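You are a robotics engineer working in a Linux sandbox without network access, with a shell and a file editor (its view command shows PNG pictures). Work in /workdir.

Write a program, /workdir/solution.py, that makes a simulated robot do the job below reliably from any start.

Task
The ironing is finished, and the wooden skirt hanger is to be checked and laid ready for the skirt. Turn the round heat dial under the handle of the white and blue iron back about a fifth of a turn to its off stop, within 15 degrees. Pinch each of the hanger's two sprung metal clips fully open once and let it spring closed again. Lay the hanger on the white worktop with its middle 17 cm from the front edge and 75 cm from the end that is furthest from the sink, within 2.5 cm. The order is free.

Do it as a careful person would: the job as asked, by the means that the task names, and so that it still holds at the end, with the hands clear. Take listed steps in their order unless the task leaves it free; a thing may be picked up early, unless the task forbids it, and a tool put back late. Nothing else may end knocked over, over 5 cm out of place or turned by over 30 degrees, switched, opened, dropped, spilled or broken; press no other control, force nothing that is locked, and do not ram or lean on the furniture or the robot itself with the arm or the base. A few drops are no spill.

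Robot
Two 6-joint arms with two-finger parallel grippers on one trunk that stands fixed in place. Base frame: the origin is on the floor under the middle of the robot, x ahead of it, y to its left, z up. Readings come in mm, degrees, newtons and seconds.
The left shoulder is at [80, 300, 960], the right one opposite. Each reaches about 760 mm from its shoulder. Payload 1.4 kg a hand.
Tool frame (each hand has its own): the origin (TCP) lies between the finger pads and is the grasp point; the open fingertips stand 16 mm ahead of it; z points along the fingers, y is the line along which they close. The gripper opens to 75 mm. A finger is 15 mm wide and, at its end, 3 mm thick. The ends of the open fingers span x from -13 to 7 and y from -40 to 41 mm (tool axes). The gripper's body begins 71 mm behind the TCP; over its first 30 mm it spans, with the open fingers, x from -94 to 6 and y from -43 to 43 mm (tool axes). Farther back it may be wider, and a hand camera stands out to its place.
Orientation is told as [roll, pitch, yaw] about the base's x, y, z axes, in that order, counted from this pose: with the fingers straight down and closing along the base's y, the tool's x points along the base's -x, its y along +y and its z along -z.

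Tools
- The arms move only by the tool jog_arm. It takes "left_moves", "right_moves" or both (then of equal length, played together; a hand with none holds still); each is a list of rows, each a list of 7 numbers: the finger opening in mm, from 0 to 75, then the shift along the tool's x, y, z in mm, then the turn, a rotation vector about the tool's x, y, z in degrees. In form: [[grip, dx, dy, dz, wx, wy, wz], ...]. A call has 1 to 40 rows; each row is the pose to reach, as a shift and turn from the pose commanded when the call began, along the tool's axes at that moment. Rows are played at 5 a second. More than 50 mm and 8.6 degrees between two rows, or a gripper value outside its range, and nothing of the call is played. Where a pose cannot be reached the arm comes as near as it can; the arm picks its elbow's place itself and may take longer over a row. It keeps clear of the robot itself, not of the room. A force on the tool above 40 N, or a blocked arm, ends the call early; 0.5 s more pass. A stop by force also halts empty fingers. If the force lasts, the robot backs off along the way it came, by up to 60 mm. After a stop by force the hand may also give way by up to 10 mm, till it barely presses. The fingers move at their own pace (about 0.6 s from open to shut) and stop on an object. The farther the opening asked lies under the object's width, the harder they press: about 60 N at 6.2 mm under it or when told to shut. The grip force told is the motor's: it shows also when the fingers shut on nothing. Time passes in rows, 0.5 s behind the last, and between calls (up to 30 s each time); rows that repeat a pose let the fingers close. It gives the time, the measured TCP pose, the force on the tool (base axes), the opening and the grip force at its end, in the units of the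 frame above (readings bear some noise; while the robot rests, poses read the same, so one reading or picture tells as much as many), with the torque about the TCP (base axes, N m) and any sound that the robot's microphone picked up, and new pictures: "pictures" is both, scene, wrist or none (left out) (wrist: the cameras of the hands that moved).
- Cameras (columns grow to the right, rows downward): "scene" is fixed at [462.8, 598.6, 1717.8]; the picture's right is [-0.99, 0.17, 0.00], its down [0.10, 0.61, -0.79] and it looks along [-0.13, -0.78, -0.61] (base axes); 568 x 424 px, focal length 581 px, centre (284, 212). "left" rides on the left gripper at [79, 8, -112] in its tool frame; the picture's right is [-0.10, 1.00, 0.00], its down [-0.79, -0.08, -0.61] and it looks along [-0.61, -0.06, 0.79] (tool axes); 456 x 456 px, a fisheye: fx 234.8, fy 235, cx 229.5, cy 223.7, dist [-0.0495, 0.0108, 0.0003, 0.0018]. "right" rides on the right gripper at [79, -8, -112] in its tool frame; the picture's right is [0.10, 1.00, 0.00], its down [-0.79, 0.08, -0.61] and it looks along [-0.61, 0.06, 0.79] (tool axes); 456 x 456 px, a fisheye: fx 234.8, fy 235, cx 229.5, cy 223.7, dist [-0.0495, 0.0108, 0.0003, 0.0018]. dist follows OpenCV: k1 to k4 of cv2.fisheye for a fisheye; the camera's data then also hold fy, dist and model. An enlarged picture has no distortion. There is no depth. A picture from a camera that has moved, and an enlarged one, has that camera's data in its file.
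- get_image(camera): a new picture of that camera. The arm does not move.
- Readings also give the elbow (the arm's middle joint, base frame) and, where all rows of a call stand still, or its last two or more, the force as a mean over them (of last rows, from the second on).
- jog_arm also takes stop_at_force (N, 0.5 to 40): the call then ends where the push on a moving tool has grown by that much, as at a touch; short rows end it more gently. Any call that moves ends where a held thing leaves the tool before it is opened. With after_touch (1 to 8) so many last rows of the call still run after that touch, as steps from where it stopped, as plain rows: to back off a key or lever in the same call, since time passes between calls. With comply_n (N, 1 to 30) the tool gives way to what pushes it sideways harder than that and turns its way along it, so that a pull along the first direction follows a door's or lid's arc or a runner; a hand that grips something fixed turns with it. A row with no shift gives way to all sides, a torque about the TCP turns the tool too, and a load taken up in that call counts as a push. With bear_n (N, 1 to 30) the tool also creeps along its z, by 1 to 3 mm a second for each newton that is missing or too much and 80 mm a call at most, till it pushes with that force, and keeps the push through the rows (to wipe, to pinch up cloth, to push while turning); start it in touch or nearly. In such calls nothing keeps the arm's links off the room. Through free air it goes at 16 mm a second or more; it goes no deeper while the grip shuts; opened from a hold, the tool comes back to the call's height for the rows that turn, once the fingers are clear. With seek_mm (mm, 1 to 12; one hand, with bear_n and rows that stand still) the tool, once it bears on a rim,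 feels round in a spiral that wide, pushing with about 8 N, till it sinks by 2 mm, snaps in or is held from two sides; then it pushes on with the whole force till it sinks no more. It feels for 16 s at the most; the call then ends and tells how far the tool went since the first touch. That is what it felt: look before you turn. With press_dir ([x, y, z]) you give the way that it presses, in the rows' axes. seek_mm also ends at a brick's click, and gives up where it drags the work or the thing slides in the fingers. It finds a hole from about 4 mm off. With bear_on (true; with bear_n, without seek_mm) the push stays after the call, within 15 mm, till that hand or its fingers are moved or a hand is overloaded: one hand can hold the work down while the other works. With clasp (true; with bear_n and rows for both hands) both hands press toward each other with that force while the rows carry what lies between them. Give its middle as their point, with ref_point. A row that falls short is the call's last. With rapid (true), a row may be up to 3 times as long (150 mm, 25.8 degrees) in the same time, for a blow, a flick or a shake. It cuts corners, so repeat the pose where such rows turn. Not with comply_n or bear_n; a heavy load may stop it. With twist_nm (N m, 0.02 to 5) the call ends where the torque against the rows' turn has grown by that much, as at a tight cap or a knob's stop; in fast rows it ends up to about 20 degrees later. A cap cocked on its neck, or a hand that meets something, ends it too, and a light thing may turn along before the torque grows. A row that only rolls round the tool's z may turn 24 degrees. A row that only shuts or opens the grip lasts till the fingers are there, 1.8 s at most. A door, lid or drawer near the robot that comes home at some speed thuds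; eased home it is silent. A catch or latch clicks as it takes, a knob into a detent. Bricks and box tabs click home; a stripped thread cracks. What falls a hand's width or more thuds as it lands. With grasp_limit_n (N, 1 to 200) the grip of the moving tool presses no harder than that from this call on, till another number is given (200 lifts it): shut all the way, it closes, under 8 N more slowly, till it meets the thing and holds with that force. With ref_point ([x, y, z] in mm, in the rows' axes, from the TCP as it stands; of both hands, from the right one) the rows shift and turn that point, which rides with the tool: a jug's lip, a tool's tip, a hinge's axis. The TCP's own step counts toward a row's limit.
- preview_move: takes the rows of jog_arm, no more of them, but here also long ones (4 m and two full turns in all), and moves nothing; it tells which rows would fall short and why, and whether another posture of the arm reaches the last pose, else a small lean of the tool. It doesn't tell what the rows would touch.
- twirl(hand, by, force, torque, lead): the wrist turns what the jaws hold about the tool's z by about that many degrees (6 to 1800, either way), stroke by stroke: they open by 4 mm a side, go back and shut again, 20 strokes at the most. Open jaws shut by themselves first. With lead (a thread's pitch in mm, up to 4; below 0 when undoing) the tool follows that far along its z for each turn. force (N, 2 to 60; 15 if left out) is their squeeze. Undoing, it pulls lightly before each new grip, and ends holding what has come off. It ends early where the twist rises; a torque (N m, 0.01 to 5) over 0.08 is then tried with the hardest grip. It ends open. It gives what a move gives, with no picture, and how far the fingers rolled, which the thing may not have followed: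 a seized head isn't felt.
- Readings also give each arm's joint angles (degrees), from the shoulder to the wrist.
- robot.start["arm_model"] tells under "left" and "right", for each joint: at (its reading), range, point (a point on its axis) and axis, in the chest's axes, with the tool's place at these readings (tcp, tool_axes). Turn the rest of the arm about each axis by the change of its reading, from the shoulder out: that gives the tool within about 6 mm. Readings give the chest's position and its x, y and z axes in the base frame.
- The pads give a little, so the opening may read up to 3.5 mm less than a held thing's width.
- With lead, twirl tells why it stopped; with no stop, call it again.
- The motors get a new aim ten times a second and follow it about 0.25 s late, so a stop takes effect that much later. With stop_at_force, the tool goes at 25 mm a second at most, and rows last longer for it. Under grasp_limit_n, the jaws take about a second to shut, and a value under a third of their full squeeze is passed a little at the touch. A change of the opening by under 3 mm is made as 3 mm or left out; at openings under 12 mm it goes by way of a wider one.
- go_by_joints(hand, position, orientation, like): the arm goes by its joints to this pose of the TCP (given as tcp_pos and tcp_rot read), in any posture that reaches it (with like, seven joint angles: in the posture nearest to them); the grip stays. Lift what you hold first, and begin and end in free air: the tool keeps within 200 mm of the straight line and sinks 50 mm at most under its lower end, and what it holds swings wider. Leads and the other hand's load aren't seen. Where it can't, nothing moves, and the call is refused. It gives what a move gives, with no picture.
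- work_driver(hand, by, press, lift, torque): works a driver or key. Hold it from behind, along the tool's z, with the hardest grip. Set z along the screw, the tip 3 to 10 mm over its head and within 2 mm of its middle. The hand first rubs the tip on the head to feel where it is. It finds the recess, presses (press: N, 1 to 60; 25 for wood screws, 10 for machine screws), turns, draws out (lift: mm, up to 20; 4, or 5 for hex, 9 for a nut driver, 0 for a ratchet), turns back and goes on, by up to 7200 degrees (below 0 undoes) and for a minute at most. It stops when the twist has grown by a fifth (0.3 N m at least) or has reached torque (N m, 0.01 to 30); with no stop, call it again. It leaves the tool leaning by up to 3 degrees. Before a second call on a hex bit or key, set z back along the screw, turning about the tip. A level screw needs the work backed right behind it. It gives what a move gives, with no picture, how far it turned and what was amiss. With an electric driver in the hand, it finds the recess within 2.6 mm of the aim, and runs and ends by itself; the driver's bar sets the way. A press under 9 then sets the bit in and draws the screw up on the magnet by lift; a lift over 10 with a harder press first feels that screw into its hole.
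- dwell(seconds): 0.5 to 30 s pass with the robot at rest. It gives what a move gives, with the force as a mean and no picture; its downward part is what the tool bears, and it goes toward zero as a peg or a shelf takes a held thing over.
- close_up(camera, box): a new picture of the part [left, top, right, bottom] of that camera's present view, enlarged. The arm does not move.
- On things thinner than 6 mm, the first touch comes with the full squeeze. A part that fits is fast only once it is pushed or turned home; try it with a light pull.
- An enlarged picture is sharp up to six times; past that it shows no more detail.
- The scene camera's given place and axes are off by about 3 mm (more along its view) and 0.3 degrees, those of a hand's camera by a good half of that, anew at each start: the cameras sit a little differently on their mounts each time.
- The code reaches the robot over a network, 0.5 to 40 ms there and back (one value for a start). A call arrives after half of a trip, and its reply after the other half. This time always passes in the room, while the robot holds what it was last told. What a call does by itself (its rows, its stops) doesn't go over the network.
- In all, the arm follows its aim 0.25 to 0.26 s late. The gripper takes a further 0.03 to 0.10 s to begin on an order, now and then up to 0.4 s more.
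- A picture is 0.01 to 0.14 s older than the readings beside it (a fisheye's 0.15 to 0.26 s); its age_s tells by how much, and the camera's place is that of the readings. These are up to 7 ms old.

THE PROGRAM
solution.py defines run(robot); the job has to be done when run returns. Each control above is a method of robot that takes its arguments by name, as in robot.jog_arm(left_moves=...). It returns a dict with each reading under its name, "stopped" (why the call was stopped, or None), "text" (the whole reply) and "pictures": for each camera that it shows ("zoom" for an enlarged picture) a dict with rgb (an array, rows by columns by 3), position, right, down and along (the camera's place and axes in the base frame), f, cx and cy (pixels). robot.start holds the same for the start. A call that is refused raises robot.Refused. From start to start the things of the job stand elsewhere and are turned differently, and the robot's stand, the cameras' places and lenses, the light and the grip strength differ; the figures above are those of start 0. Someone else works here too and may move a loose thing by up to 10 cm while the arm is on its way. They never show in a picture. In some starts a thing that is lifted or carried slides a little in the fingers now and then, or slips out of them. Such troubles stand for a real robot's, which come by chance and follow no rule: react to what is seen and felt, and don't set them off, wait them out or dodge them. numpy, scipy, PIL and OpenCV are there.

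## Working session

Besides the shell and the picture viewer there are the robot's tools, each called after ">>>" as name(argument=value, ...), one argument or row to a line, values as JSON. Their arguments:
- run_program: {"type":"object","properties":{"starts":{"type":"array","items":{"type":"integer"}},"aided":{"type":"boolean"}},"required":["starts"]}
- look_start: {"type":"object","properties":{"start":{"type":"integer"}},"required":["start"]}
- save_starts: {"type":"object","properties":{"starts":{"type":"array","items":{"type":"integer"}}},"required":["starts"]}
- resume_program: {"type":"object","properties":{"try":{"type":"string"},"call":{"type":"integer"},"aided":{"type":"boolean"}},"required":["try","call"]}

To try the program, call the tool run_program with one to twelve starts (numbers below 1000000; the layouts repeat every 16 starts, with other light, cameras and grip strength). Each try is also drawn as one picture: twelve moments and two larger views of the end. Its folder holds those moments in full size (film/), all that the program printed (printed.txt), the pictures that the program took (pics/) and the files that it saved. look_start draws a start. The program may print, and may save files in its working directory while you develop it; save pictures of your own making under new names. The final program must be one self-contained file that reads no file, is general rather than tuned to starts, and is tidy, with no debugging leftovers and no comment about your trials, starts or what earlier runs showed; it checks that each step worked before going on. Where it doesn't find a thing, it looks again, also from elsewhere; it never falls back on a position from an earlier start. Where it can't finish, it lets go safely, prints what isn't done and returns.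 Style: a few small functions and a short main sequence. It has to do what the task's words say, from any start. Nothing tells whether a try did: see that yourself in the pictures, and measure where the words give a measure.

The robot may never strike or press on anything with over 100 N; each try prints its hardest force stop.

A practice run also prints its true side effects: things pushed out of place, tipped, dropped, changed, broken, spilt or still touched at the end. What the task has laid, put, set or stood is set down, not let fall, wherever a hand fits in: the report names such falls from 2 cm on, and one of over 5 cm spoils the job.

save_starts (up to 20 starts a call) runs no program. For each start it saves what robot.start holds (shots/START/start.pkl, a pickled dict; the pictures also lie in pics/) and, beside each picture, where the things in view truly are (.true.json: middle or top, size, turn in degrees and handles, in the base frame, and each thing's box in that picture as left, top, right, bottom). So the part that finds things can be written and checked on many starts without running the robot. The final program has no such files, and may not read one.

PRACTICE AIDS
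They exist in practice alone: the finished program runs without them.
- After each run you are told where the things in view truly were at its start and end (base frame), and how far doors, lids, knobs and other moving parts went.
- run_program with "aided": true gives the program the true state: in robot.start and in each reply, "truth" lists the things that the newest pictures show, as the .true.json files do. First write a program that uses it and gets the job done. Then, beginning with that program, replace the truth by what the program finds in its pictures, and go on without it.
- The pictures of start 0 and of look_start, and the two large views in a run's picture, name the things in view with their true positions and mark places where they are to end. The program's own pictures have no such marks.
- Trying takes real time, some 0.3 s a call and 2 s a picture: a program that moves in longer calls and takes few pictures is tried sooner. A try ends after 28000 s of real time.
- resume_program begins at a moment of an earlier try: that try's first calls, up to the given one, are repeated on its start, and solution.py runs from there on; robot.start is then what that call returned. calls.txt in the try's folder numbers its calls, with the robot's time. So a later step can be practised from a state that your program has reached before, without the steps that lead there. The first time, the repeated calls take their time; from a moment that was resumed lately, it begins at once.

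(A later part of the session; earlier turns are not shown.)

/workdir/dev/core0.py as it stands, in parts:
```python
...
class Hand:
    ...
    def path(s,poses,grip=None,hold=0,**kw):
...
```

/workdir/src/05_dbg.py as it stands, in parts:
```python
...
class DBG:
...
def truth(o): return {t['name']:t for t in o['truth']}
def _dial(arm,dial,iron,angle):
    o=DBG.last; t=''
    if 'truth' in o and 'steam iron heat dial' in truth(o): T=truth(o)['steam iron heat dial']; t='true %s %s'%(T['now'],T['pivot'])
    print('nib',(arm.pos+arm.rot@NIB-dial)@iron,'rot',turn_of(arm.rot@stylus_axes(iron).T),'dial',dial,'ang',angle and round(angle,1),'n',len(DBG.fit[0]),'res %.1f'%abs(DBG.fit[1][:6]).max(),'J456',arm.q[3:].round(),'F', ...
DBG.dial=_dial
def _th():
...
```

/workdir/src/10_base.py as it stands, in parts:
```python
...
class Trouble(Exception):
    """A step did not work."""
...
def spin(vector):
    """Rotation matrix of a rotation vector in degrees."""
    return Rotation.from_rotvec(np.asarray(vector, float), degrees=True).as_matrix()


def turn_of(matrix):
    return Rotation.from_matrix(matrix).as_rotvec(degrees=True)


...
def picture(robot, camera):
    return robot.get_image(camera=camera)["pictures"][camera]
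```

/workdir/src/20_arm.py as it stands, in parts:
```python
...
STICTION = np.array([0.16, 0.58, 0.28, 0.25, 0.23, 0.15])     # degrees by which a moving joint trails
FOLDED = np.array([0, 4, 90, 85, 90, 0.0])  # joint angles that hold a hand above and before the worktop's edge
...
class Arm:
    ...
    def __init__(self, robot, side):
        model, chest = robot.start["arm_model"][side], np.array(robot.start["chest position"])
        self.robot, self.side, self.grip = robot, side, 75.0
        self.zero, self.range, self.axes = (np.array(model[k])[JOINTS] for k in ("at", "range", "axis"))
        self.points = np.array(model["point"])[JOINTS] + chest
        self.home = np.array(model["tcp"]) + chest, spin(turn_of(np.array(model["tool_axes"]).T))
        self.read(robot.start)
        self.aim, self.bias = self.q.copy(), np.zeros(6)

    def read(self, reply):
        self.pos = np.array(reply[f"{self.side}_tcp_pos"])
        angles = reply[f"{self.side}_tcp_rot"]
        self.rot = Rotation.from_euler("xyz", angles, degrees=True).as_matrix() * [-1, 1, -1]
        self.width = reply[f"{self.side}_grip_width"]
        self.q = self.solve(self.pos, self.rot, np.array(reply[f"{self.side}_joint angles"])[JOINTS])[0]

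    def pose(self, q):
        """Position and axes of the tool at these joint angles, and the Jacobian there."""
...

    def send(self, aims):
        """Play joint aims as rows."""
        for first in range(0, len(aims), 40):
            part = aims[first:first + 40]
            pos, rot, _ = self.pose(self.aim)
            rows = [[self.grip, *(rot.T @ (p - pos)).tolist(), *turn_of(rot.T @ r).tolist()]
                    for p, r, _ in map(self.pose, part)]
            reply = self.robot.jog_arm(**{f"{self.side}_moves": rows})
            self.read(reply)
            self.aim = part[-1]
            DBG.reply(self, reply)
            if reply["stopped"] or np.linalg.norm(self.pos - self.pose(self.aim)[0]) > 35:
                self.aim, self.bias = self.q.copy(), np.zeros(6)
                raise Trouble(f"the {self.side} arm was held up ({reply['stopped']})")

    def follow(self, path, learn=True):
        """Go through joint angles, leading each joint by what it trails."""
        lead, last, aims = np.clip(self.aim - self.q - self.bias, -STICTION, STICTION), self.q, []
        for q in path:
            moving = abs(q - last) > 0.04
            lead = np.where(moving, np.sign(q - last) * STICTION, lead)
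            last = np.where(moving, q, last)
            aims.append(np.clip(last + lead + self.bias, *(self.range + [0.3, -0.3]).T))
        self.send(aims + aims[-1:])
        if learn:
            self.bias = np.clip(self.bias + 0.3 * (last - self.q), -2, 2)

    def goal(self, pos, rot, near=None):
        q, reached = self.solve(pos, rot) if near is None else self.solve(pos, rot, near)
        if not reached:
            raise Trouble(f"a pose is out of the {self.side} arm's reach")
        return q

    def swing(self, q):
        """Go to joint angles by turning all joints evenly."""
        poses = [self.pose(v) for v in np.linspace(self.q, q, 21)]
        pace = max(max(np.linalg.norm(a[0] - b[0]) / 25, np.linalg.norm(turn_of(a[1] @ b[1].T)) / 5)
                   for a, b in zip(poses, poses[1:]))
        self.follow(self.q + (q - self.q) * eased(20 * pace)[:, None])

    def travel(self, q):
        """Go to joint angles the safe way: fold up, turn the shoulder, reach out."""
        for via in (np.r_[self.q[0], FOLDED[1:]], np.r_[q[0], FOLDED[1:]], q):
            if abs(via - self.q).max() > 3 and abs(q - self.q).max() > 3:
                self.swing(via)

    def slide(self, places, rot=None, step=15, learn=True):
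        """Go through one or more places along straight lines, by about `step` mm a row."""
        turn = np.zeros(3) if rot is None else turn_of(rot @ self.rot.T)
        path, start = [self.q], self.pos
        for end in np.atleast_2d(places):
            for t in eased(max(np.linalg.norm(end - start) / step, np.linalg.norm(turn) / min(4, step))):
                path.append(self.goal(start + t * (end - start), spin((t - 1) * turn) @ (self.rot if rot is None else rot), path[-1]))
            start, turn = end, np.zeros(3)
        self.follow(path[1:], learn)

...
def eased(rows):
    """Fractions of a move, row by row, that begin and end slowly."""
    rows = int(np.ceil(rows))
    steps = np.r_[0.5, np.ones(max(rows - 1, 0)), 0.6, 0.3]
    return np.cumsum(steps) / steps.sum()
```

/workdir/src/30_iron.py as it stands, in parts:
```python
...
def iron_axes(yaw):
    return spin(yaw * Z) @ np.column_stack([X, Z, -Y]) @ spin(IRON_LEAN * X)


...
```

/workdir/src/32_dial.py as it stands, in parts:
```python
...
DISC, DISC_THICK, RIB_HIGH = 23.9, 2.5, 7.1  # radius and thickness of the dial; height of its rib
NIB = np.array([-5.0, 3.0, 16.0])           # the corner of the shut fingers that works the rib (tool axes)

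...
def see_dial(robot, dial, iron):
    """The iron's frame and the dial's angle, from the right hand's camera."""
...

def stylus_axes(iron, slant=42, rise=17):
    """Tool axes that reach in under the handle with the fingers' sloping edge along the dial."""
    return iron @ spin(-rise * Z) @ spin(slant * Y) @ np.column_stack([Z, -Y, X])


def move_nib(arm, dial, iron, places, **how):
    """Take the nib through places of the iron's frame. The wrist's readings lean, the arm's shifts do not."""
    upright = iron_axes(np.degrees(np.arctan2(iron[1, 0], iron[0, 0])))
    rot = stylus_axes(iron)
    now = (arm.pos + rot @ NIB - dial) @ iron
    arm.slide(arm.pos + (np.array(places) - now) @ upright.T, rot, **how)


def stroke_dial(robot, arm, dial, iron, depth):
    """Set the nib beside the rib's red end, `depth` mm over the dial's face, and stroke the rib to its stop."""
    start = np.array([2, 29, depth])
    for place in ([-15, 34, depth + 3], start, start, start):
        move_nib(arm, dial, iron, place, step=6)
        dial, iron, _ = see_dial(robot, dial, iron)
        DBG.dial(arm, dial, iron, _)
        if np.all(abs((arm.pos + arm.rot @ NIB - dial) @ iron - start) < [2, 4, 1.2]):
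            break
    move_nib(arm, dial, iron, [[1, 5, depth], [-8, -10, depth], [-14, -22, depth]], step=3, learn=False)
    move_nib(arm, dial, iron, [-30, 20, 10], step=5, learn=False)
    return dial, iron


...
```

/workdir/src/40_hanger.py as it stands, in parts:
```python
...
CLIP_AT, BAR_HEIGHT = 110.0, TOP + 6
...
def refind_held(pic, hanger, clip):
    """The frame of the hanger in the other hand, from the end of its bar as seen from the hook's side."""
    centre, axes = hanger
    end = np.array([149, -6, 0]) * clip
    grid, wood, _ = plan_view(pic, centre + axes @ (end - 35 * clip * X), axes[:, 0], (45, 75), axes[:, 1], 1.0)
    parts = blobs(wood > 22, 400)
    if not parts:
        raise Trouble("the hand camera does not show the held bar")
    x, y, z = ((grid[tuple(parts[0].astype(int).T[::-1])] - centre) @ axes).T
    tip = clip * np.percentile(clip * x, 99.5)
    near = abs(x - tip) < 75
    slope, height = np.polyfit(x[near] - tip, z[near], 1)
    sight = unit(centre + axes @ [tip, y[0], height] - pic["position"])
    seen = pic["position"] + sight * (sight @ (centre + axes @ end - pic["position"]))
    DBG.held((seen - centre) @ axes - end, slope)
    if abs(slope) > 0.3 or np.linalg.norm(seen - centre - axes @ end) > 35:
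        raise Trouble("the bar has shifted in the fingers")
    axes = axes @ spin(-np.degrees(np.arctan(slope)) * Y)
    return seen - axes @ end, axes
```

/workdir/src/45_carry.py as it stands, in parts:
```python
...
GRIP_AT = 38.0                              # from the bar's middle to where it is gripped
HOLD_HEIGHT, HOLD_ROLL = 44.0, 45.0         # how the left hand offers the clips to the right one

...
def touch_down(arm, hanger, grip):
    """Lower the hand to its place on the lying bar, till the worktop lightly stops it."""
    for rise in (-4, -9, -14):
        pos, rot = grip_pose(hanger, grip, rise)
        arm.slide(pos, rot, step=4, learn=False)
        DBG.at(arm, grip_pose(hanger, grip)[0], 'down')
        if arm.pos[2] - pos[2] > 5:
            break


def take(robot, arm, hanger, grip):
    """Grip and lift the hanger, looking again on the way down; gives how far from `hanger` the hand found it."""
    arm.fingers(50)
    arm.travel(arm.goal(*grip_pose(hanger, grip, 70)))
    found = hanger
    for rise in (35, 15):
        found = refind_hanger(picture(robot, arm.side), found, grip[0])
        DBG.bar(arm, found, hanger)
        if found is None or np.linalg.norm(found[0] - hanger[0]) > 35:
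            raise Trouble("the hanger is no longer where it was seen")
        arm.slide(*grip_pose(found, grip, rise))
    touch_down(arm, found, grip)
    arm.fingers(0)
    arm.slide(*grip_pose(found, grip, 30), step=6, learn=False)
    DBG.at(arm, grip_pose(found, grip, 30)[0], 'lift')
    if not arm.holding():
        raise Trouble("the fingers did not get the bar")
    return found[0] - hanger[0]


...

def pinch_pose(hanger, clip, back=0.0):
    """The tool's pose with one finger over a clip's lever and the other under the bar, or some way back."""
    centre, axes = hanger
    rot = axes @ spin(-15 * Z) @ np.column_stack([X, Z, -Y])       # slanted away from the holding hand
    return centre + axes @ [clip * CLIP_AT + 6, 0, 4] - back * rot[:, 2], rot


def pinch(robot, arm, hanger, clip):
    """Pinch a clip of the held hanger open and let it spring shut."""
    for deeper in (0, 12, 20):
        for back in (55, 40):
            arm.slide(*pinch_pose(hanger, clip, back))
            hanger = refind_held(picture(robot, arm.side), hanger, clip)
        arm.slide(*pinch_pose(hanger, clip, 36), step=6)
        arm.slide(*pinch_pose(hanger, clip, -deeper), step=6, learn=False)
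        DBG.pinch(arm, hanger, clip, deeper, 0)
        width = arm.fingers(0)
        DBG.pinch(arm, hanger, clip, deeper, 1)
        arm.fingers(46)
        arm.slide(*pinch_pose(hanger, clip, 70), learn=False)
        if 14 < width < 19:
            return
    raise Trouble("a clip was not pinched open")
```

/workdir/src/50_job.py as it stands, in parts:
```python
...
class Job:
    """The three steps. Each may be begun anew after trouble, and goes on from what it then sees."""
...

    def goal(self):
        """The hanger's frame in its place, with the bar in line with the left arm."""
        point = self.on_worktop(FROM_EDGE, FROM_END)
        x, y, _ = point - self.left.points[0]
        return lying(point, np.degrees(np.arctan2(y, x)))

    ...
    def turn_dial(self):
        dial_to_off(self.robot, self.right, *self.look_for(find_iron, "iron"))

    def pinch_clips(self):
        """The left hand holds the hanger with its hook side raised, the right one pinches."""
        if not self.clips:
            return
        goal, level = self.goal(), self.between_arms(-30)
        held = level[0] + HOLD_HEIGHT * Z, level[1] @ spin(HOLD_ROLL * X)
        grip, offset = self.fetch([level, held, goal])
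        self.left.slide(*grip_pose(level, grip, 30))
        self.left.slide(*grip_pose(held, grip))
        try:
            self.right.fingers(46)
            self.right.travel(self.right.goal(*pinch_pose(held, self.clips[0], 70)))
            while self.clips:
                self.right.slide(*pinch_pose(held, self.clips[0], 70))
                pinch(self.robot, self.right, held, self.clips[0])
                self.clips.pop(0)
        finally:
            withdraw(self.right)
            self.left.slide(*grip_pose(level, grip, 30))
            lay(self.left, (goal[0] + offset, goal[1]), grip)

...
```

```bash
cd /workdir && python3 - <<'E'
p='src/20_arm.py'; s=open(p).read()
a=s.index("    def send("); b=s.index("    def goal(")
s=s[:a]+'''    def send(self, aims):
        """Play joint aims as rows."""
        for first in range(0, len(aims), 40):
            part = aims[first:first + 40]
            pos, rot, _ = self.pose(self.aim)
            rows = [[self.grip, *(rot.T @ (p - pos)).tolist(), *turn_of(rot.T @ r).tolist()]
                    for p, r, _ in map(self.pose, part)]
            reply = self.robot.jog_arm(**{f"{self.side}_moves": rows})
            self.read(reply)
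            self.aim, self.heard_thud = part[-1], "thud" in reply["text"]
            DBG.reply(self, reply)
            if reply["stopped"]:
                self.aim, self.bias = self.q.copy(), np.zeros(6)
                raise Trouble(f"the {self.side} arm {reply['stopped']}")

    def follow(self, path, touching=False):
        """Go through joint angles, leading each joint by what it trails. In free air, learn from the miss."""
        lead, last, aims = np.clip(self.aim - self.q - self.bias, -STICTION, STICTION), self.q, []
        for q in path:
            moving = abs(q - last) > 0.04
            lead = np.where(moving, np.sign(q - last) * STICTION, lead)
            last = np.where(moving, q, last)
            aims.append(np.clip(last + lead + self.bias, *(self.range + [0.3, -0.3]).T))
        relax = np.linspace(self.aim, aims[0], 2 + int(self.gap(self.aim, aims[0]) / 20))[1:-1]
        self.send([*relax, *aims, aims[-1]])
        if not touching:
            if self.gap(self.q, last) > 30:
                raise Trouble(f"the {self.side} arm was held up")
            self.bias = np.clip(self.bias + 0.3 * (last - self.q), -2, 2)

    def gap(self, a, b):
        """How far apart the tool is at two sets of joint angles, a degree of turn counting as 5 mm."""
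        (p, r, _), (q, s, _) = self.pose(a), self.pose(b)
        return max(np.linalg.norm(p - q), 5 * np.linalg.norm(turn_of(r @ s.T)))

'''+s[b:]
a=s.index("        poses = [self.pose(v)"); b=s.index("    def travel(")
s=s[:a]+'''        path = np.linspace(self.q, q, 21)
        self.follow(self.q + (q - self.q) * eased(20 * max(map(self.gap, path, path[1:])) / 25)[:, None])

'''+s[b:]
s=s.replace("step=15, learn=True","step=15, touching=False").replace("self.follow(path[1:], learn)","self.follow(path[1:], touching)")
s=s.replace("self.aim, self.bias = self.q.copy(), np.zeros(6)\n\n    def read","self.aim, self.bias, self.heard_thud = self.q.copy(), np.zeros(6), False\n\n    def read")
open(p,'w').write(s)
for p in ('src/32_dial.py','src/45_carry.py','src/50_job.py'):
    s=open(p).read().replace("learn=False","touching=True"); open(p,'w').write(s)

p='src/32_dial.py'; s=open(p).read()
a=s.index("def stroke_dial")
s=s[:a]+'''def stroke_dial(robot, arm, dial, iron, angle, depth, follow):
    """Set the nib over the rib's red end, `depth` mm off the dial's face, and press that end round.

    The arm is soft: it makes its force by aiming `follow` mm and more beyond the rib."""
    fingers, push = spin(-RISE * Z), spin(-min(38, 0.6 * angle) * Z) @ -Y
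    corner = spin(-angle * Z) @ [-21, 4, depth]
    start = corner + fingers @ [4, 8, 0]
    for place in (start + [-17, 6, 3], start, start, start):
        move_nib(arm, dial, iron, place, step=6)
        dial, iron, _ = see_dial(robot, dial, iron)
        DBG.dial(arm, dial, iron, _, start)
        if np.all(abs((arm.pos + arm.rot @ NIB - dial) @ iron - start) < [2.5, 4, 1.3]):
            break
    way = start + np.cumsum([fingers @ [0, -14, 0], 30 * push, [0, -follow, 0]], axis=0)
    move_nib(arm, dial, iron, way, step=3, touching=True)
    DBG.stroke(arm, dial, iron)
    back = (arm.pos + arm.rot @ NIB - dial) @ iron
    move_nib(arm, dial, iron, [back + [0, 10, 0], [-35, 25, 11]], step=5, touching=True)
    return dial, iron


def dial_to_off(robot, arm, dial, iron):
    """Turn the dial of the iron in this frame to off with the shut fingers."""
    arm.fingers(0)
    outside = arm.goal(dial + iron @ [-115, 45, 70], stylus_axes(iron, slant=36, rise=20))
    arm.travel(outside)
    dial, iron, angle = see_dial(robot, dial, iron)
    DBG.dial(arm, dial, iron, angle)
    for depth, follow in ((4.5, 15), (4, 25), (5, 30), (3.5, 35), (None, None)):
        move_nib(arm, dial, iron, [-55, 35, 12])
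        dial, iron, angle = see_dial(robot, dial, iron)
        DBG.dial(arm, dial, iron, angle)
        if angle is None or angle < 5 or depth is None:
            break
        dial, iron = stroke_dial(robot, arm, dial, iron, angle, depth, follow)
    arm.swing(outside)
    arm.travel(FOLDED)
    if angle is None or angle > 10:
        raise Trouble("the dial was not seen at its off stop")
'''
s=s.replace("def stylus_axes(iron, slant=42, rise=17):","def stylus_axes(iron, slant=42, rise=RISE):")
s=s.replace("NIB = np","RISE = 17.0                                 # degrees by which the fingers come from above\nNIB = np")
open(p,'w').write(s)

p='src/05_dbg.py'; s=open(p).read()
a=s.index("def _dial"); b=s.index("DBG.dial=_dial")
s=s[:a]+'''def _dial(arm,dial,iron,angle,start=0):
    o=DBG.last; t=''
    if 'truth' in o and 'steam iron heat dial' in truth(o): T=truth(o)['steam iron heat dial']; t='true %s %s'%(T['now'],T['pivot'])
    print('nib',(arm.pos+arm.rot@NIB-dial)@iron-start,'dial',dial.round(),'werr',turn_of(iron@iron_axes(-110).T).round(),'ang',angle and round(angle,1),'n',len(DBG.fit[0]),'res %.1f'%abs(DBG.fit[1][:6]).max(),t)
DBG.stroke=lambda arm,dial,iron: print('stroke end',(arm.pos+arm.rot@NIB-dial)@iron,'lag',(arm.pos-arm.pose(arm.aim)[0])@iron,'F',DBG.last['right_ft_force']@iron)
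'''+s[b:]
open(p,'w').write(s)

p='src/45_carry.py'; s=open(p).read()
s=s.replace("for rise in (-4, -9, -14):","for rise in range(-10, -45, -7):").replace("if arm.pos[2] - pos[2] > 5:","if arm.pos[2] - pos[2] > 8:")
s=s.replace("hanger[0]) > 35:","hanger[0]) > 55:").replace("    return found[0] - hanger[0]","    return np.clip(found[0] - hanger[0], -25, 25)")
a=s.index("def pinch_pose")
s=s[:a]+'''def pinch_pose(hanger, clip, back=0.0):
    """The tool's pose with one finger over a clip's lever and the other under the bar, or some way back.

    It slants away from the holding hand, and tilts so that the pad bears on the lever's very end."""
    centre, axes = hanger
    rot = axes @ spin(-10 * X) @ spin(-15 * Z) @ np.column_stack([X, Z, -Y])
    return centre + axes @ [clip * CLIP_AT + 6, 2, 4] - back * rot[:, 2], rot


def pinch(robot, arm, hanger, clip):
    """Pinch a clip of the held hanger open and let it spring shut."""
    deeper = 0
    for _ in range(3):
        for back in (80, 50, 40):
            arm.slide(*pinch_pose(hanger, clip, back))
            hanger = refind_held(picture(robot, arm.side), hanger, clip)
        arm.slide(*pinch_pose(hanger, clip, 36), step=6)
        arm.slide(*pinch_pose(hanger, clip, -deeper), step=6, touching=True)
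        DBG.pinch(arm, hanger, clip, deeper, 0)
        width = arm.fingers(0)
        DBG.pinch(arm, hanger, clip, deeper, 1)
        arm.fingers(46)
        snapped = arm.heard_thud
        arm.slide(*pinch_pose(hanger, clip, 90), touching=True)
        if snapped and 13 < width < 24:
            return
        deeper += 12 if width < 13 else -8
    raise Trouble("a clip was not pinched fully open")
'''
s=s.replace("HOLD_HEIGHT, HOLD_ROLL = 44.0, 45.0","HOLD_HEIGHT, HOLD_ROLL = 44.0, 50.0")
open(p,'w').write(s)
p='src/40_hanger.py'; s=open(p).read()
s=s.replace("(45, 75), axes[:, 1], 1.0)","(60, 85), axes[:, 1], 1.0)").replace("axes @ end) > 35:","axes @ end) > 50:")
open(p,'w').write(s)
p='src/50_job.py'; s=open(p).read()
s=s.replace("self.clips[0], 70)","self.clips[0], 90)").replace("                self.right.slide(*pinch_pose(held, self.clips[0], 90))\n","")
open(p,'w').write(s)
E
sed -i 's/for back in (80, 50, 40)/for back in (90, 55, 40)/' src/45_carry.py
dev/mk.sh <<'E'


def run(robot):
    job=Job(robot)
    try: job.turn_dial()
    except Trouble as t: print(t)
    if abs(robot.start['right_tcp_pos'][1]+468)<1:
        o=robot.jog_arm(left_moves=[[75,0,0,0,0,0,8*k] for k in range(1,20)]); print(o['stopped'],o['text'].split('\n')[0],[t for t in o['text'].split('\n') if not t.startswith(('left_','right_'))])
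E
```

```text
(no output)
```

>>> run_program(
  starts=[0,3,4,9],
  aided=true,
)

```text
start 0: the program ran to its end; ended at 102 s after 70 calls; force stops 0; side effects: none; picture: runs/017_start0/film.png
truly, at the start (base frame, mm): steam iron heat dial middle [575.0, -571.0, 1018.0], turned to 70.0 degrees (shut 0.0, open 270.0); skirt hanger left clip middle [553.0, -176.0, 923.0], turned to -0.0 degrees (shut 0.0, open 22.0); skirt hanger right clip middle [333.0, -176.0, 923.0], turned to -0.0 degrees (shut 0.0, open 22.0); skirt hanger middle [443.0, -197.0, 916.0], turned -180.0 degrees; white worktop top [480.0, -150.0, 910.0], turned -180.0 degrees; boiler mains switch middle [211.0, -687.0, 1101.0], turned to 10.0 degrees (shut -10.0, open 10.0); washer programme dial middle [299.0, 170.0, 754.0], turned to 0.0 degrees (shut 0.0, open 300.0); washer start button middle [305.0, 373.0, 730.0], slid to -0.0 (shut 0.0, open 3.0); washer extra rinse button middle [305.0, 417.0, 730.0], slid to -0.0 (shut 0.0, open 3.0); washer spin speed button middle [305.0, 461.0, 730.0], slid to -0.0 (shut 0.0, open 3.0); steam iron middle [569.0, -569.0, 1035.0], turned 160.0 degrees; detergent drawer middle [367.0, 610.0, 736.0], slid to 0.0 (shut 0.0, open 150.0); steam iron cord middle [621.0, -638.0, 918.0]; handkerchief middle [718.0, 422.0, 918.0], its own corners [[817.0, 533.0, 919.0], [610.0, 518.0, 918.0], [619.0, 311.0, 918.0], [826.0, 324.0, 918.0]], 100% lying open
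truly, at the end (base frame, mm): steam iron heat dial middle [576.0, -572.0, 1018.0], turned to 0.0 degrees (shut 0.0, open 270.0); skirt hanger left clip middle [553.0, -176.0, 923.0], turned to -0.0 degrees (shut 0.0, open 22.0); skirt hanger right clip middle [333.0, -176.0, 923.0], turned to -0.0 degrees (shut 0.0, open 22.0); skirt hanger middle [443.0, -197.0, 916.0], turned -180.0 degrees; white worktop top [480.0, -150.0, 910.0], turned -180.0 degrees; washer spin speed button middle [305.0, 461.0, 730.0], slid to -0.0 (shut 0.0, open 3.0); washer extra rinse button middle [305.0, 417.0, 730.0], slid to -0.0 (shut 0.0, open 3.0); washer start button middle [305.0, 373.0, 730.0], slid to -0.0 (shut 0.0, open 3.0); detergent drawer middle [367.0, 610.0, 736.0], slid to 0.0 (shut 0.0, open 150.0); steam iron middle [570.0, -570.0, 1035.0], turned 160.0 degrees; washer programme dial middle [299.0, 170.0, 754.0], turned to 0.0 degrees (shut 0.0, open 300.0)
truly, parts that move: steam iron heat dial turns from 0 (shut) to 270 (open) degrees: 70 at the start, -0 to 70 on the way, 0 at the end; skirt hanger left clip turns from 0 (shut) to 22 (open) degrees: -0 at the start, -0 to -0 on the way, -0 at the end; skirt hanger right clip turns from 0 (shut) to 22 (open) degrees: -0 at the start, -0 to -0 on the way, -0 at the end; boiler mains switch turns from -10 (shut) to 10 (open) degrees: 10 at the start, 10 to 10 on the way, 10 at the end; washer programme dial turns from 0 (shut) to 300 (open) degrees: 0 at the start, 0 to 0 on the way, 0 at the end; washer start button slides from 0 (shut) to 3 (open) mm: -0 at the start, -0 to -0 on the way, -0 at the end; washer extra rinse button slides from 0 (shut) to 3 (open) mm: -0 at the start, -0 to -0 on the way, -0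 at the end; washer spin speed button slides from 0 (shut) to 3 (open) mm: -0 at the start, -0 to -0 on the way, -0 at the end
]
nib [-2.2  1.7 -1.8] dial [ 558. -574. 1039.] werr [-1. -5. -0.] ang None n 36 res 0.8 true 70.0 [579.0, -573.0, 1019.0]
nib [-1.9  1.8 -2.6] dial [ 557. -574. 1039.] werr [-1. -5. -0.] ang None n 38 res 0.9 true 70.0 [579.0, -573.0, 1019.0]
nib [-1.8  1.1 -2.9] dial [ 556. -574. 1039.] werr [-1. -5. -0.] ang None n 39 res 0.9 true 70.0 [579.0, -573.0, 1019.0]
stroke end [-16.2 -21.6  10.7] lag [ 0.1  8.4 -1.4] F [-0.4  1.5 -0.3]
nib [-48.1  31.4  12.7] dial [ 558. -569. 1037.] werr [ 1. -6. -0.] ang 69.3 n 63 res 0.8 true 70.0 [579.0, -573.0, 1019.0]
nib [-20.1   4.7   5. ] dial [ 559. -574. 1039.] werr [-0. -5.  0.] ang 69.5 n 48 res 0.7 true 70.0 [579.0, -573.0, 1019.0]
nib [-2.7  1.4 -0.5] dial [ 557. -574. 1039.] werr [-1. -5. -0.] ang None n 37 res 0.7 true 70.0 [579.0, -573.0, 1019.0]
nib [-2.6  1.7 -1. ] dial [ 557. -574. 1039.] werr [-1. -5. -0.] ang None n 38 res 0.9 true 70.0 [579.0, -573.0, 1019.0]
nib [-2.3  2.  -0.4] dial [ 557. -575. 1039.] werr [-1. -5.  0.] ang None n 36 res 0.8 true 70.0 [579.0, -573.0, 1019.0]
stroke end [-10.6  11.1   5.5] lag [ 3.8 49.2 -6.7] F [-0.1  8.1  3.6]
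nib [-47.6  32.3  14.3] dial [ 561. -571. 1037.] werr [ 1. -6.  1.] ang 44.7 n 61 res 0.7 true 45.9 [581.0, -574.0, 1019.0]
nib [-19.    3.1   4.3] dial [ 560. -575. 1039.] werr [ 0. -6.  0.] ang 44.7 n 46 res 0.7 true 45.9 [581.0, -574.0, 1019.0]
nib [1.1 0.3 0.3] dial [ 559. -575. 1039.] werr [-1. -6.  0.] ang 45.0 n 31 res 0.9 true 45.9 [581.0, -574.0, 1019.0]
stroke end [-19.8 -44.8  12.3] lag [ 0.4  5.5 -0.8] F [0.7 1.7 1.9]
nib [-51.2  33.   10.4] dial [ 561. -571. 1037.] werr [ 1. -6.  0.] ang 44.6 n 63 res 0.6 true 45.8 [581.0, -574.0, 1019.0]
nib [-20.5   6.7   3.4] dial [ 560. -575. 1039.] werr [ 0. -6.  0.] ang 44.6 n 48 res 0.8 true 45.8 [581.0, -574.0, 1019.0]
nib [-0.1  2.  -0.3] dial [ 559. -575. 1039.] werr [-1. -6. -0.] ang 44.7 n 34 res 1.1 true 45.8 [581.0, -574.0, 1019.0]
TEXT ['heard: click']
stroke end [-14.8  -3.3   7. ] lag [ 4.7 49.9 -5.2] F [ 0.3 10.1  3.7]
nib [-50.9  32.   10.6] dial [ 561. -571. 1037.] werr [ 1. -6.  1.] ang -1.9 n 63 res 0.6 true 0.0 [581.0, -574.0, 1019.0]
None time_s: 102.0 ['time_s: 102.0', 'left hand out of reach, approached as far as the arm can: row 17 (row 17: joint 4, 6 at its end (1 is at the shoulder); short by 3.0 mm and 8.0 degrees)', "left joints allow a turn about the tool's z of: [0.0, -250.0]", 'chest position: [-0.1, 0.0, 960.0]', 'chest axes: [[1.0, 0.0, 0.0], [0.0, 1.0, 0.0], [0.0, 0.0, 1.0]]']

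start 3: the program ran to its end; ended at 43 s after 26 calls; force stops 0; side effects: none; picture: runs/017_start3/film.png
truly, at the start (base frame, mm): steam iron heat dial middle [625.0, -521.0, 1018.0], turned to 70.0 degrees (shut 0.0, open 270.0); skirt hanger left clip middle [601.0, -115.0, 923.0], turned to -0.0 degrees (shut 0.0, open 22.0); skirt hanger right clip middle [381.0, -115.0, 923.0], turned to -0.0 degrees (shut 0.0, open 22.0); skirt hanger middle [491.0, -136.0, 916.0], turned -180.0 degrees; white worktop top [530.0, -100.0, 910.0], turned -180.0 degrees; washer programme dial middle [349.0, 220.0, 754.0], turned to 0.0 degrees (shut 0.0, open 300.0); washer start button middle [355.0, 423.0, 730.0], slid to -0.0 (shut 0.0, open 3.0); washer extra rinse button middle [355.0, 467.0, 730.0], slid to -0.0 (shut 0.0, open 3.0); washer spin speed button middle [355.0, 511.0, 730.0], slid to -0.0 (shut 0.0, open 3.0); bucket handle middle [399.0, 31.0, 666.0], turned to -0.0 degrees (shut 0.0, open 200.0); detergent drawer middle [417.0, 660.0, 736.0], slid to 0.0 (shut 0.0, open 150.0); boiler mains switch middle [261.0, -637.0, 1101.0], turned to 10.0 degrees (shut -10.0, open 10.0); bucket middle [452.0, -45.0, 601.0], turned -180.0 degrees; steam iron middle [619.0, -519.0, 1035.0], turned 160.0 degrees
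truly, at the end (base frame, mm): steam iron heat dial middle [625.0, -521.0, 1018.0], turned to 0.0 degrees (shut 0.0, open 270.0); skirt hanger left clip middle [601.0, -115.0, 923.0], turned to -0.0 degrees (shut 0.0, open 22.0); skirt hanger right clip middle [381.0, -115.0, 923.0], turned to -0.0 degrees (shut 0.0, open 22.0); skirt hanger middle [491.0, -136.0, 916.0], turned -180.0 degrees; white worktop top [530.0, -100.0, 910.0], turned -180.0 degrees; washer spin speed button middle [355.0, 511.0, 730.0], slid to -0.0 (shut 0.0, open 3.0); washer extra rinse button middle [355.0, 467.0, 730.0], slid to -0.0 (shut 0.0, open 3.0); washer start button middle [355.0, 423.0, 730.0], slid to -0.0 (shut 0.0, open 3.0); detergent drawer middle [417.0, 660.0, 736.0], slid to 0.0 (shut 0.0, open 150.0); steam iron middle [619.0, -519.0, 1035.0], turned 160.0 degrees; washer programme dial middle [349.0, 220.0, 754.0], turned to 0.0 degrees (shut 0.0, open 300.0)
truly, parts that move: steam iron heat dial turns from 0 (shut) to 270 (open) degrees: 70 at the start, -0 to 70 on the way, 0 at the end; skirt hanger left clip turns from 0 (shut) to 22 (open) degrees: -0 at the start, -0 to -0 on the way, -0 at the end; skirt hanger right clip turns from 0 (shut) to 22 (open) degrees: -0 at the start, -0 to -0 on the way, -0 at the end; washer programme dial turns from 0 (shut) to 300 (open) degrees: 0 at the start, 0 to 0 on the way, 0 at the end; washer start button slides from 0 (shut) to 3 (open) mm: -0 at the start, -0 to -0 on the way, -0 at the end; washer extra rinse button slides from 0 (shut) to 3 (open) mm: -0 at the start, -0 to -0 on the way, -0 at the end; washer spin speed button slides from 0 (shut) to 3 (open) mm: -0 at the start, -0 to -0 on the way, -0 at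 the end; bucket handle turns from 0 (shut) to 200 (open) degrees: -0 at the start, -0 to -0 on the way, -0 at the end
nib [-97.9  34.3  40.2] dial [ 624. -519. 1018.] werr [ 2. -3. -0.] ang 70.4 n 64 res 1.5 true 70.0 [629.0, -522.0, 1019.0]
nib [-57.1  31.6  13.5] dial [ 623. -521. 1018.] werr [ 2. -2. -1.] ang 69.5 n 59 res 1.1 true 70.0 [629.0, -522.0, 1019.0]
nib [-16.3   3.8   3.3] dial [ 624. -521. 1020.] werr [ 1. -2.  0.] ang 69.6 n 40 res 0.8 true 70.0 [629.0, -522.0, 1019.0]
nib [ 0.7  0.  -0.4] dial [ 624. -522. 1021.] werr [ 1. -2.  0.] ang None n 29 res 1.1 true 70.0 [629.0, -522.0, 1019.0]
TEXT ['heard: click']
stroke end [-15.7   2.4   3.7] lag [ 1.  31.2 -3.3] F [0.3 6.4 2.7]
nib [-51.5  39.   10.5] dial [ 626. -518. 1018.] werr [ 2. -2.  1.] ang -1.8 n 64 res 1.1 true 0.0 [629.0, -522.0, 1019.0]

start 4: the program ran to its end; ended at 7 s after 4 calls; force stops 0; side effects: none; picture: runs/017_start4/film.png
truly, at the start (base frame, mm): steam iron heat dial middle [625.0, -471.0, 1018.0], turned to 70.0 degrees (shut 0.0, open 270.0); skirt hanger left clip middle [606.0, -162.0, 923.0], turned to -0.0 degrees (shut 0.0, open 22.0); skirt hanger right clip middle [386.0, -162.0, 923.0], turned to -0.0 degrees (shut 0.0, open 22.0); skirt hanger middle [496.0, -183.0, 916.0], turned -180.0 degrees; white worktop top [530.0, -50.0, 910.0], turned -180.0 degrees; washer programme dial middle [349.0, 270.0, 754.0], turned to 0.0 degrees (shut 0.0, open 300.0); washer start button middle [355.0, 473.0, 730.0], slid to -0.0 (shut 0.0, open 3.0); washer extra rinse button middle [355.0, 517.0, 730.0], slid to -0.0 (shut 0.0, open 3.0); washer spin speed button middle [355.0, 561.0, 730.0], slid to -0.0 (shut 0.0, open 3.0); bucket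 handle middle [399.0, 81.0, 666.0], turned to -0.0 degrees (shut 0.0, open 200.0); boiler mains switch middle [261.0, -587.0, 1101.0], turned to 10.0 degrees (shut -10.0, open 10.0); steam iron middle [619.0, -469.0, 1035.0], turned 160.0 degrees; steam iron cord middle [671.0, -538.0, 918.0]; bucket middle [452.0, 5.0, 601.0], turned -180.0 degrees
truly, at the end (base frame, mm): steam iron heat dial middle [625.0, -471.0, 1018.0], turned to 70.0 degrees (shut 0.0, open 270.0); skirt hanger left clip middle [606.0, -162.0, 923.0], turned to -0.0 degrees (shut 0.0, open 22.0); skirt hanger right clip middle [386.0, -162.0, 923.0], turned to -0.0 degrees (shut 0.0, open 22.0); skirt hanger middle [496.0, -183.0, 916.0], turned -180.0 degrees; white worktop top [530.0, -50.0, 910.0], turned -180.0 degrees; washer start button middle [355.0, 473.0, 730.0], slid to -0.0 (shut 0.0, open 3.0); washer extra rinse button middle [355.0, 517.0, 730.0], slid to -0.0 (shut 0.0, open 3.0); washer spin speed button middle [355.0, 561.0, 730.0], slid to -0.0 (shut 0.0, open 3.0); boiler mains switch middle [261.0, -587.0, 1101.0], turned to 10.0 degrees (shut -10.0, open 10.0); washer programme dial middle [349.0, 270.0, 754.0], turned to 0.0 degrees (shut 0.0, open 300.0); steam iron middle [619.0, -469.0, 1035.0], turned 160.0 degrees; detergent drawer middle [417.0, 710.0, 736.0], slid to 0.0 (shut 0.0, open 150.0); steam iron cord middle [671.0, -538.0, 918.0]; bucket middle [452.0, 5.0, 601.0], turned -180.0 degrees; bucket handle middle [399.0, 81.0, 666.0], turned to -0.0 degrees (shut 0.0, open 200.0)
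truly, parts that move: steam iron heat dial turns from 0 (shut) to 270 (open) degrees: 70 at the start, 70 to 70 on the way, 70 at the end; skirt hanger left clip turns from 0 (shut) to 22 (open) degrees: -0 at the start, -0 to -0 on the way, -0 at the end; skirt hanger right clip turns from 0 (shut) to 22 (open) degrees: -0 at the start, -0 to -0 on the way, -0 at the end; washer programme dial turns from 0 (shut) to 300 (open) degrees: 0 at the start, 0 to 0 on the way, 0 at the end; washer start button slides from 0 (shut) to 3 (open) mm: -0 at the start, -0 to -0 on the way, -0 at the end; washer extra rinse button slides from 0 (shut) to 3 (open) mm: -0 at the start, -0 to -0 on the way, -0 at the end; washer spin speed button slides from 0 (shut) to 3 (open) mm: -0 at the start, -0 to -0 on the way, -0 at the end; bucket handle turns from 0 (shut) to 200 (open) degrees: -0 at the start, -0 to -0 on the way, -0 at the end
a pose is out of the right arm's reach

start 9: the program ran to its end; ended at 42 s after 26 calls; force stops 0; side effects: none; picture: runs/017_start9/film.png
truly, at the start (base frame, mm): steam iron heat dial middle [575.0, -521.0, 1018.0], turned to 70.0 degrees (shut 0.0, open 270.0); skirt hanger left clip middle [567.0, -176.0, 923.0], turned to -0.0 degrees (shut 0.0, open 22.0); skirt hanger right clip middle [347.0, -176.0, 923.0], turned to -0.0 degrees (shut 0.0, open 22.0); skirt hanger middle [457.0, -197.0, 916.0], turned -180.0 degrees; white worktop top [480.0, -100.0, 910.0], turned -180.0 degrees; washer extra rinse button middle [305.0, 467.0, 730.0], slid to -0.0 (shut 0.0, open 3.0); washer start button middle [305.0, 423.0, 730.0], slid to -0.0 (shut 0.0, open 3.0); washer spin speed button middle [305.0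, 511.0, 730.0], slid to -0.0 (shut 0.0, open 3.0); boiler mains switch middle [211.0, -637.0, 1101.0], turned to 10.0 degrees (shut -10.0, open 10.0); steam iron middle [569.0, -519.0, 1035.0], turned 160.0 degrees; washer programme dial middle [299.0, 220.0, 754.0], turned to 0.0 degrees (shut 0.0, open 300.0); detergent drawer middle [367.0, 660.0, 736.0], slid to 0.0 (shut 0.0, open 150.0); steam iron cord middle [621.0, -588.0, 918.0]
truly, at the end (base frame, mm): steam iron heat dial middle [575.0, -521.0, 1018.0], turned to 0.0 degrees (shut 0.0, open 270.0); skirt hanger left clip middle [567.0, -176.0, 923.0], turned to -0.0 degrees (shut 0.0, open 22.0); skirt hanger right clip middle [347.0, -176.0, 923.0], turned to -0.0 degrees (shut 0.0, open 22.0); skirt hanger middle [457.0, -197.0, 916.0], turned -180.0 degrees; white worktop top [480.0, -100.0, 910.0], turned -180.0 degrees; washer spin speed button middle [305.0, 511.0, 730.0], slid to -0.0 (shut 0.0, open 3.0); washer extra rinse button middle [305.0, 467.0, 730.0], slid to -0.0 (shut 0.0, open 3.0); washer start button middle [305.0, 423.0, 730.0], slid to -0.0 (shut 0.0, open 3.0); boiler mains switch middle [211.0, -637.0, 1101.0], turned to 10.0 degrees (shut -10.0, open 10.0); steam iron middle [569.0, -519.0, 1035.0], turned 160.0 degrees; detergent drawer middle [367.0, 660.0, 736.0], slid to 0.0 (shut 0.0, open 150.0); washer programme dial middle [299.0, 220.0, 754.0], turned to 0.0 degrees (shut 0.0, open 300.0); steam iron cord middle [621.0, -588.0, 918.0]
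truly, parts that move: steam iron heat dial turns from 0 (shut) to 270 (open) degrees: 70 at the start, -0 to 70 on the way, 0 at the end; skirt hanger left clip turns from 0 (shut) to 22 (open) degrees: -0 at the start, -0 to -0 on the way, -0 at the end; skirt hanger right clip turns from 0 (shut) to 22 (open) degrees: -0 at the start, -0 to -0 on the way, -0 at the end; washer extra rinse button slides from 0 (shut) to 3 (open) mm: -0 at the start, -0 to -0 on the way, -0 at the end; washer start button slides from 0 (shut) to 3 (open) mm: -0 at the start, -0 to -0 on the way, -0 at the end; washer spin speed button slides from 0 (shut) to 3 (open) mm: -0 at the start, -0 to -0 on the way, -0 at the end; boiler mains switch turns from -10 (shut) to 10 (open) degrees: 10 at the start, 10 to 10 on the way, 10 at the end; washer programme dial turns from 0 (shut) to 300 (open) degrees: 0 at the start, 0 to 0 on the way, 0 at the end
nib [-104.4   33.8   52.1] dial [ 578. -517. 1023.] werr [-0.  5.  0.] ang 69.7 n 61 res 1.8 true 70.0 [579.0, -522.0, 1019.0]
nib [-54.2  42.4  12.9] dial [ 576. -516. 1016.] werr [ 0.  5. -2.] ang 69.0 n 60 res 0.7 true 70.0 [579.0, -522.0, 1019.0]
nib [-17.3   6.8   5.2] dial [ 579. -517. 1014.] werr [-0.  5. -1.] ang 69.4 n 46 res 0.9 true 70.0 [579.0, -522.0, 1019.0]
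nib [ 0.7  2.2 -0.1] dial [ 579. -516. 1012.] werr [-1.  5. -1.] ang None n 32 res 1.0 true 70.0 [579.0, -522.0, 1019.0]
TEXT ['heard: click']
stroke end [-17.6   2.6   0.2] lag [ 3.  31.2  0.6] F [0.3 5.9 2. ]
nib [-52.3  30.9  12.5] dial [ 579. -515. 1015.] werr [-0.  5. -0.] ang -1.6 n 63 res 0.5 true 0.0 [579.0, -522.0, 1019.0]
```

```bash
cd /workdir; wc -l src/*.py; cat dev/mk.sh
```

```text
   41 src/05_dbg.py
   93 src/10_base.py
  133 src/20_arm.py
   32 src/30_iron.py
  123 src/32_dial.py
   93 src/40_hanger.py
   32 src/42_top.py
   98 src/45_carry.py
  132 src/50_job.py
  777 total
#!/bin/bash
# usage: dev/mk.sh < run_part   (assembles solution.py from src parts + stdin)
cd /workdir; cat $(ls src/[0-8]*.py) - > solution.py; python3 -m py_compile solution.py
```

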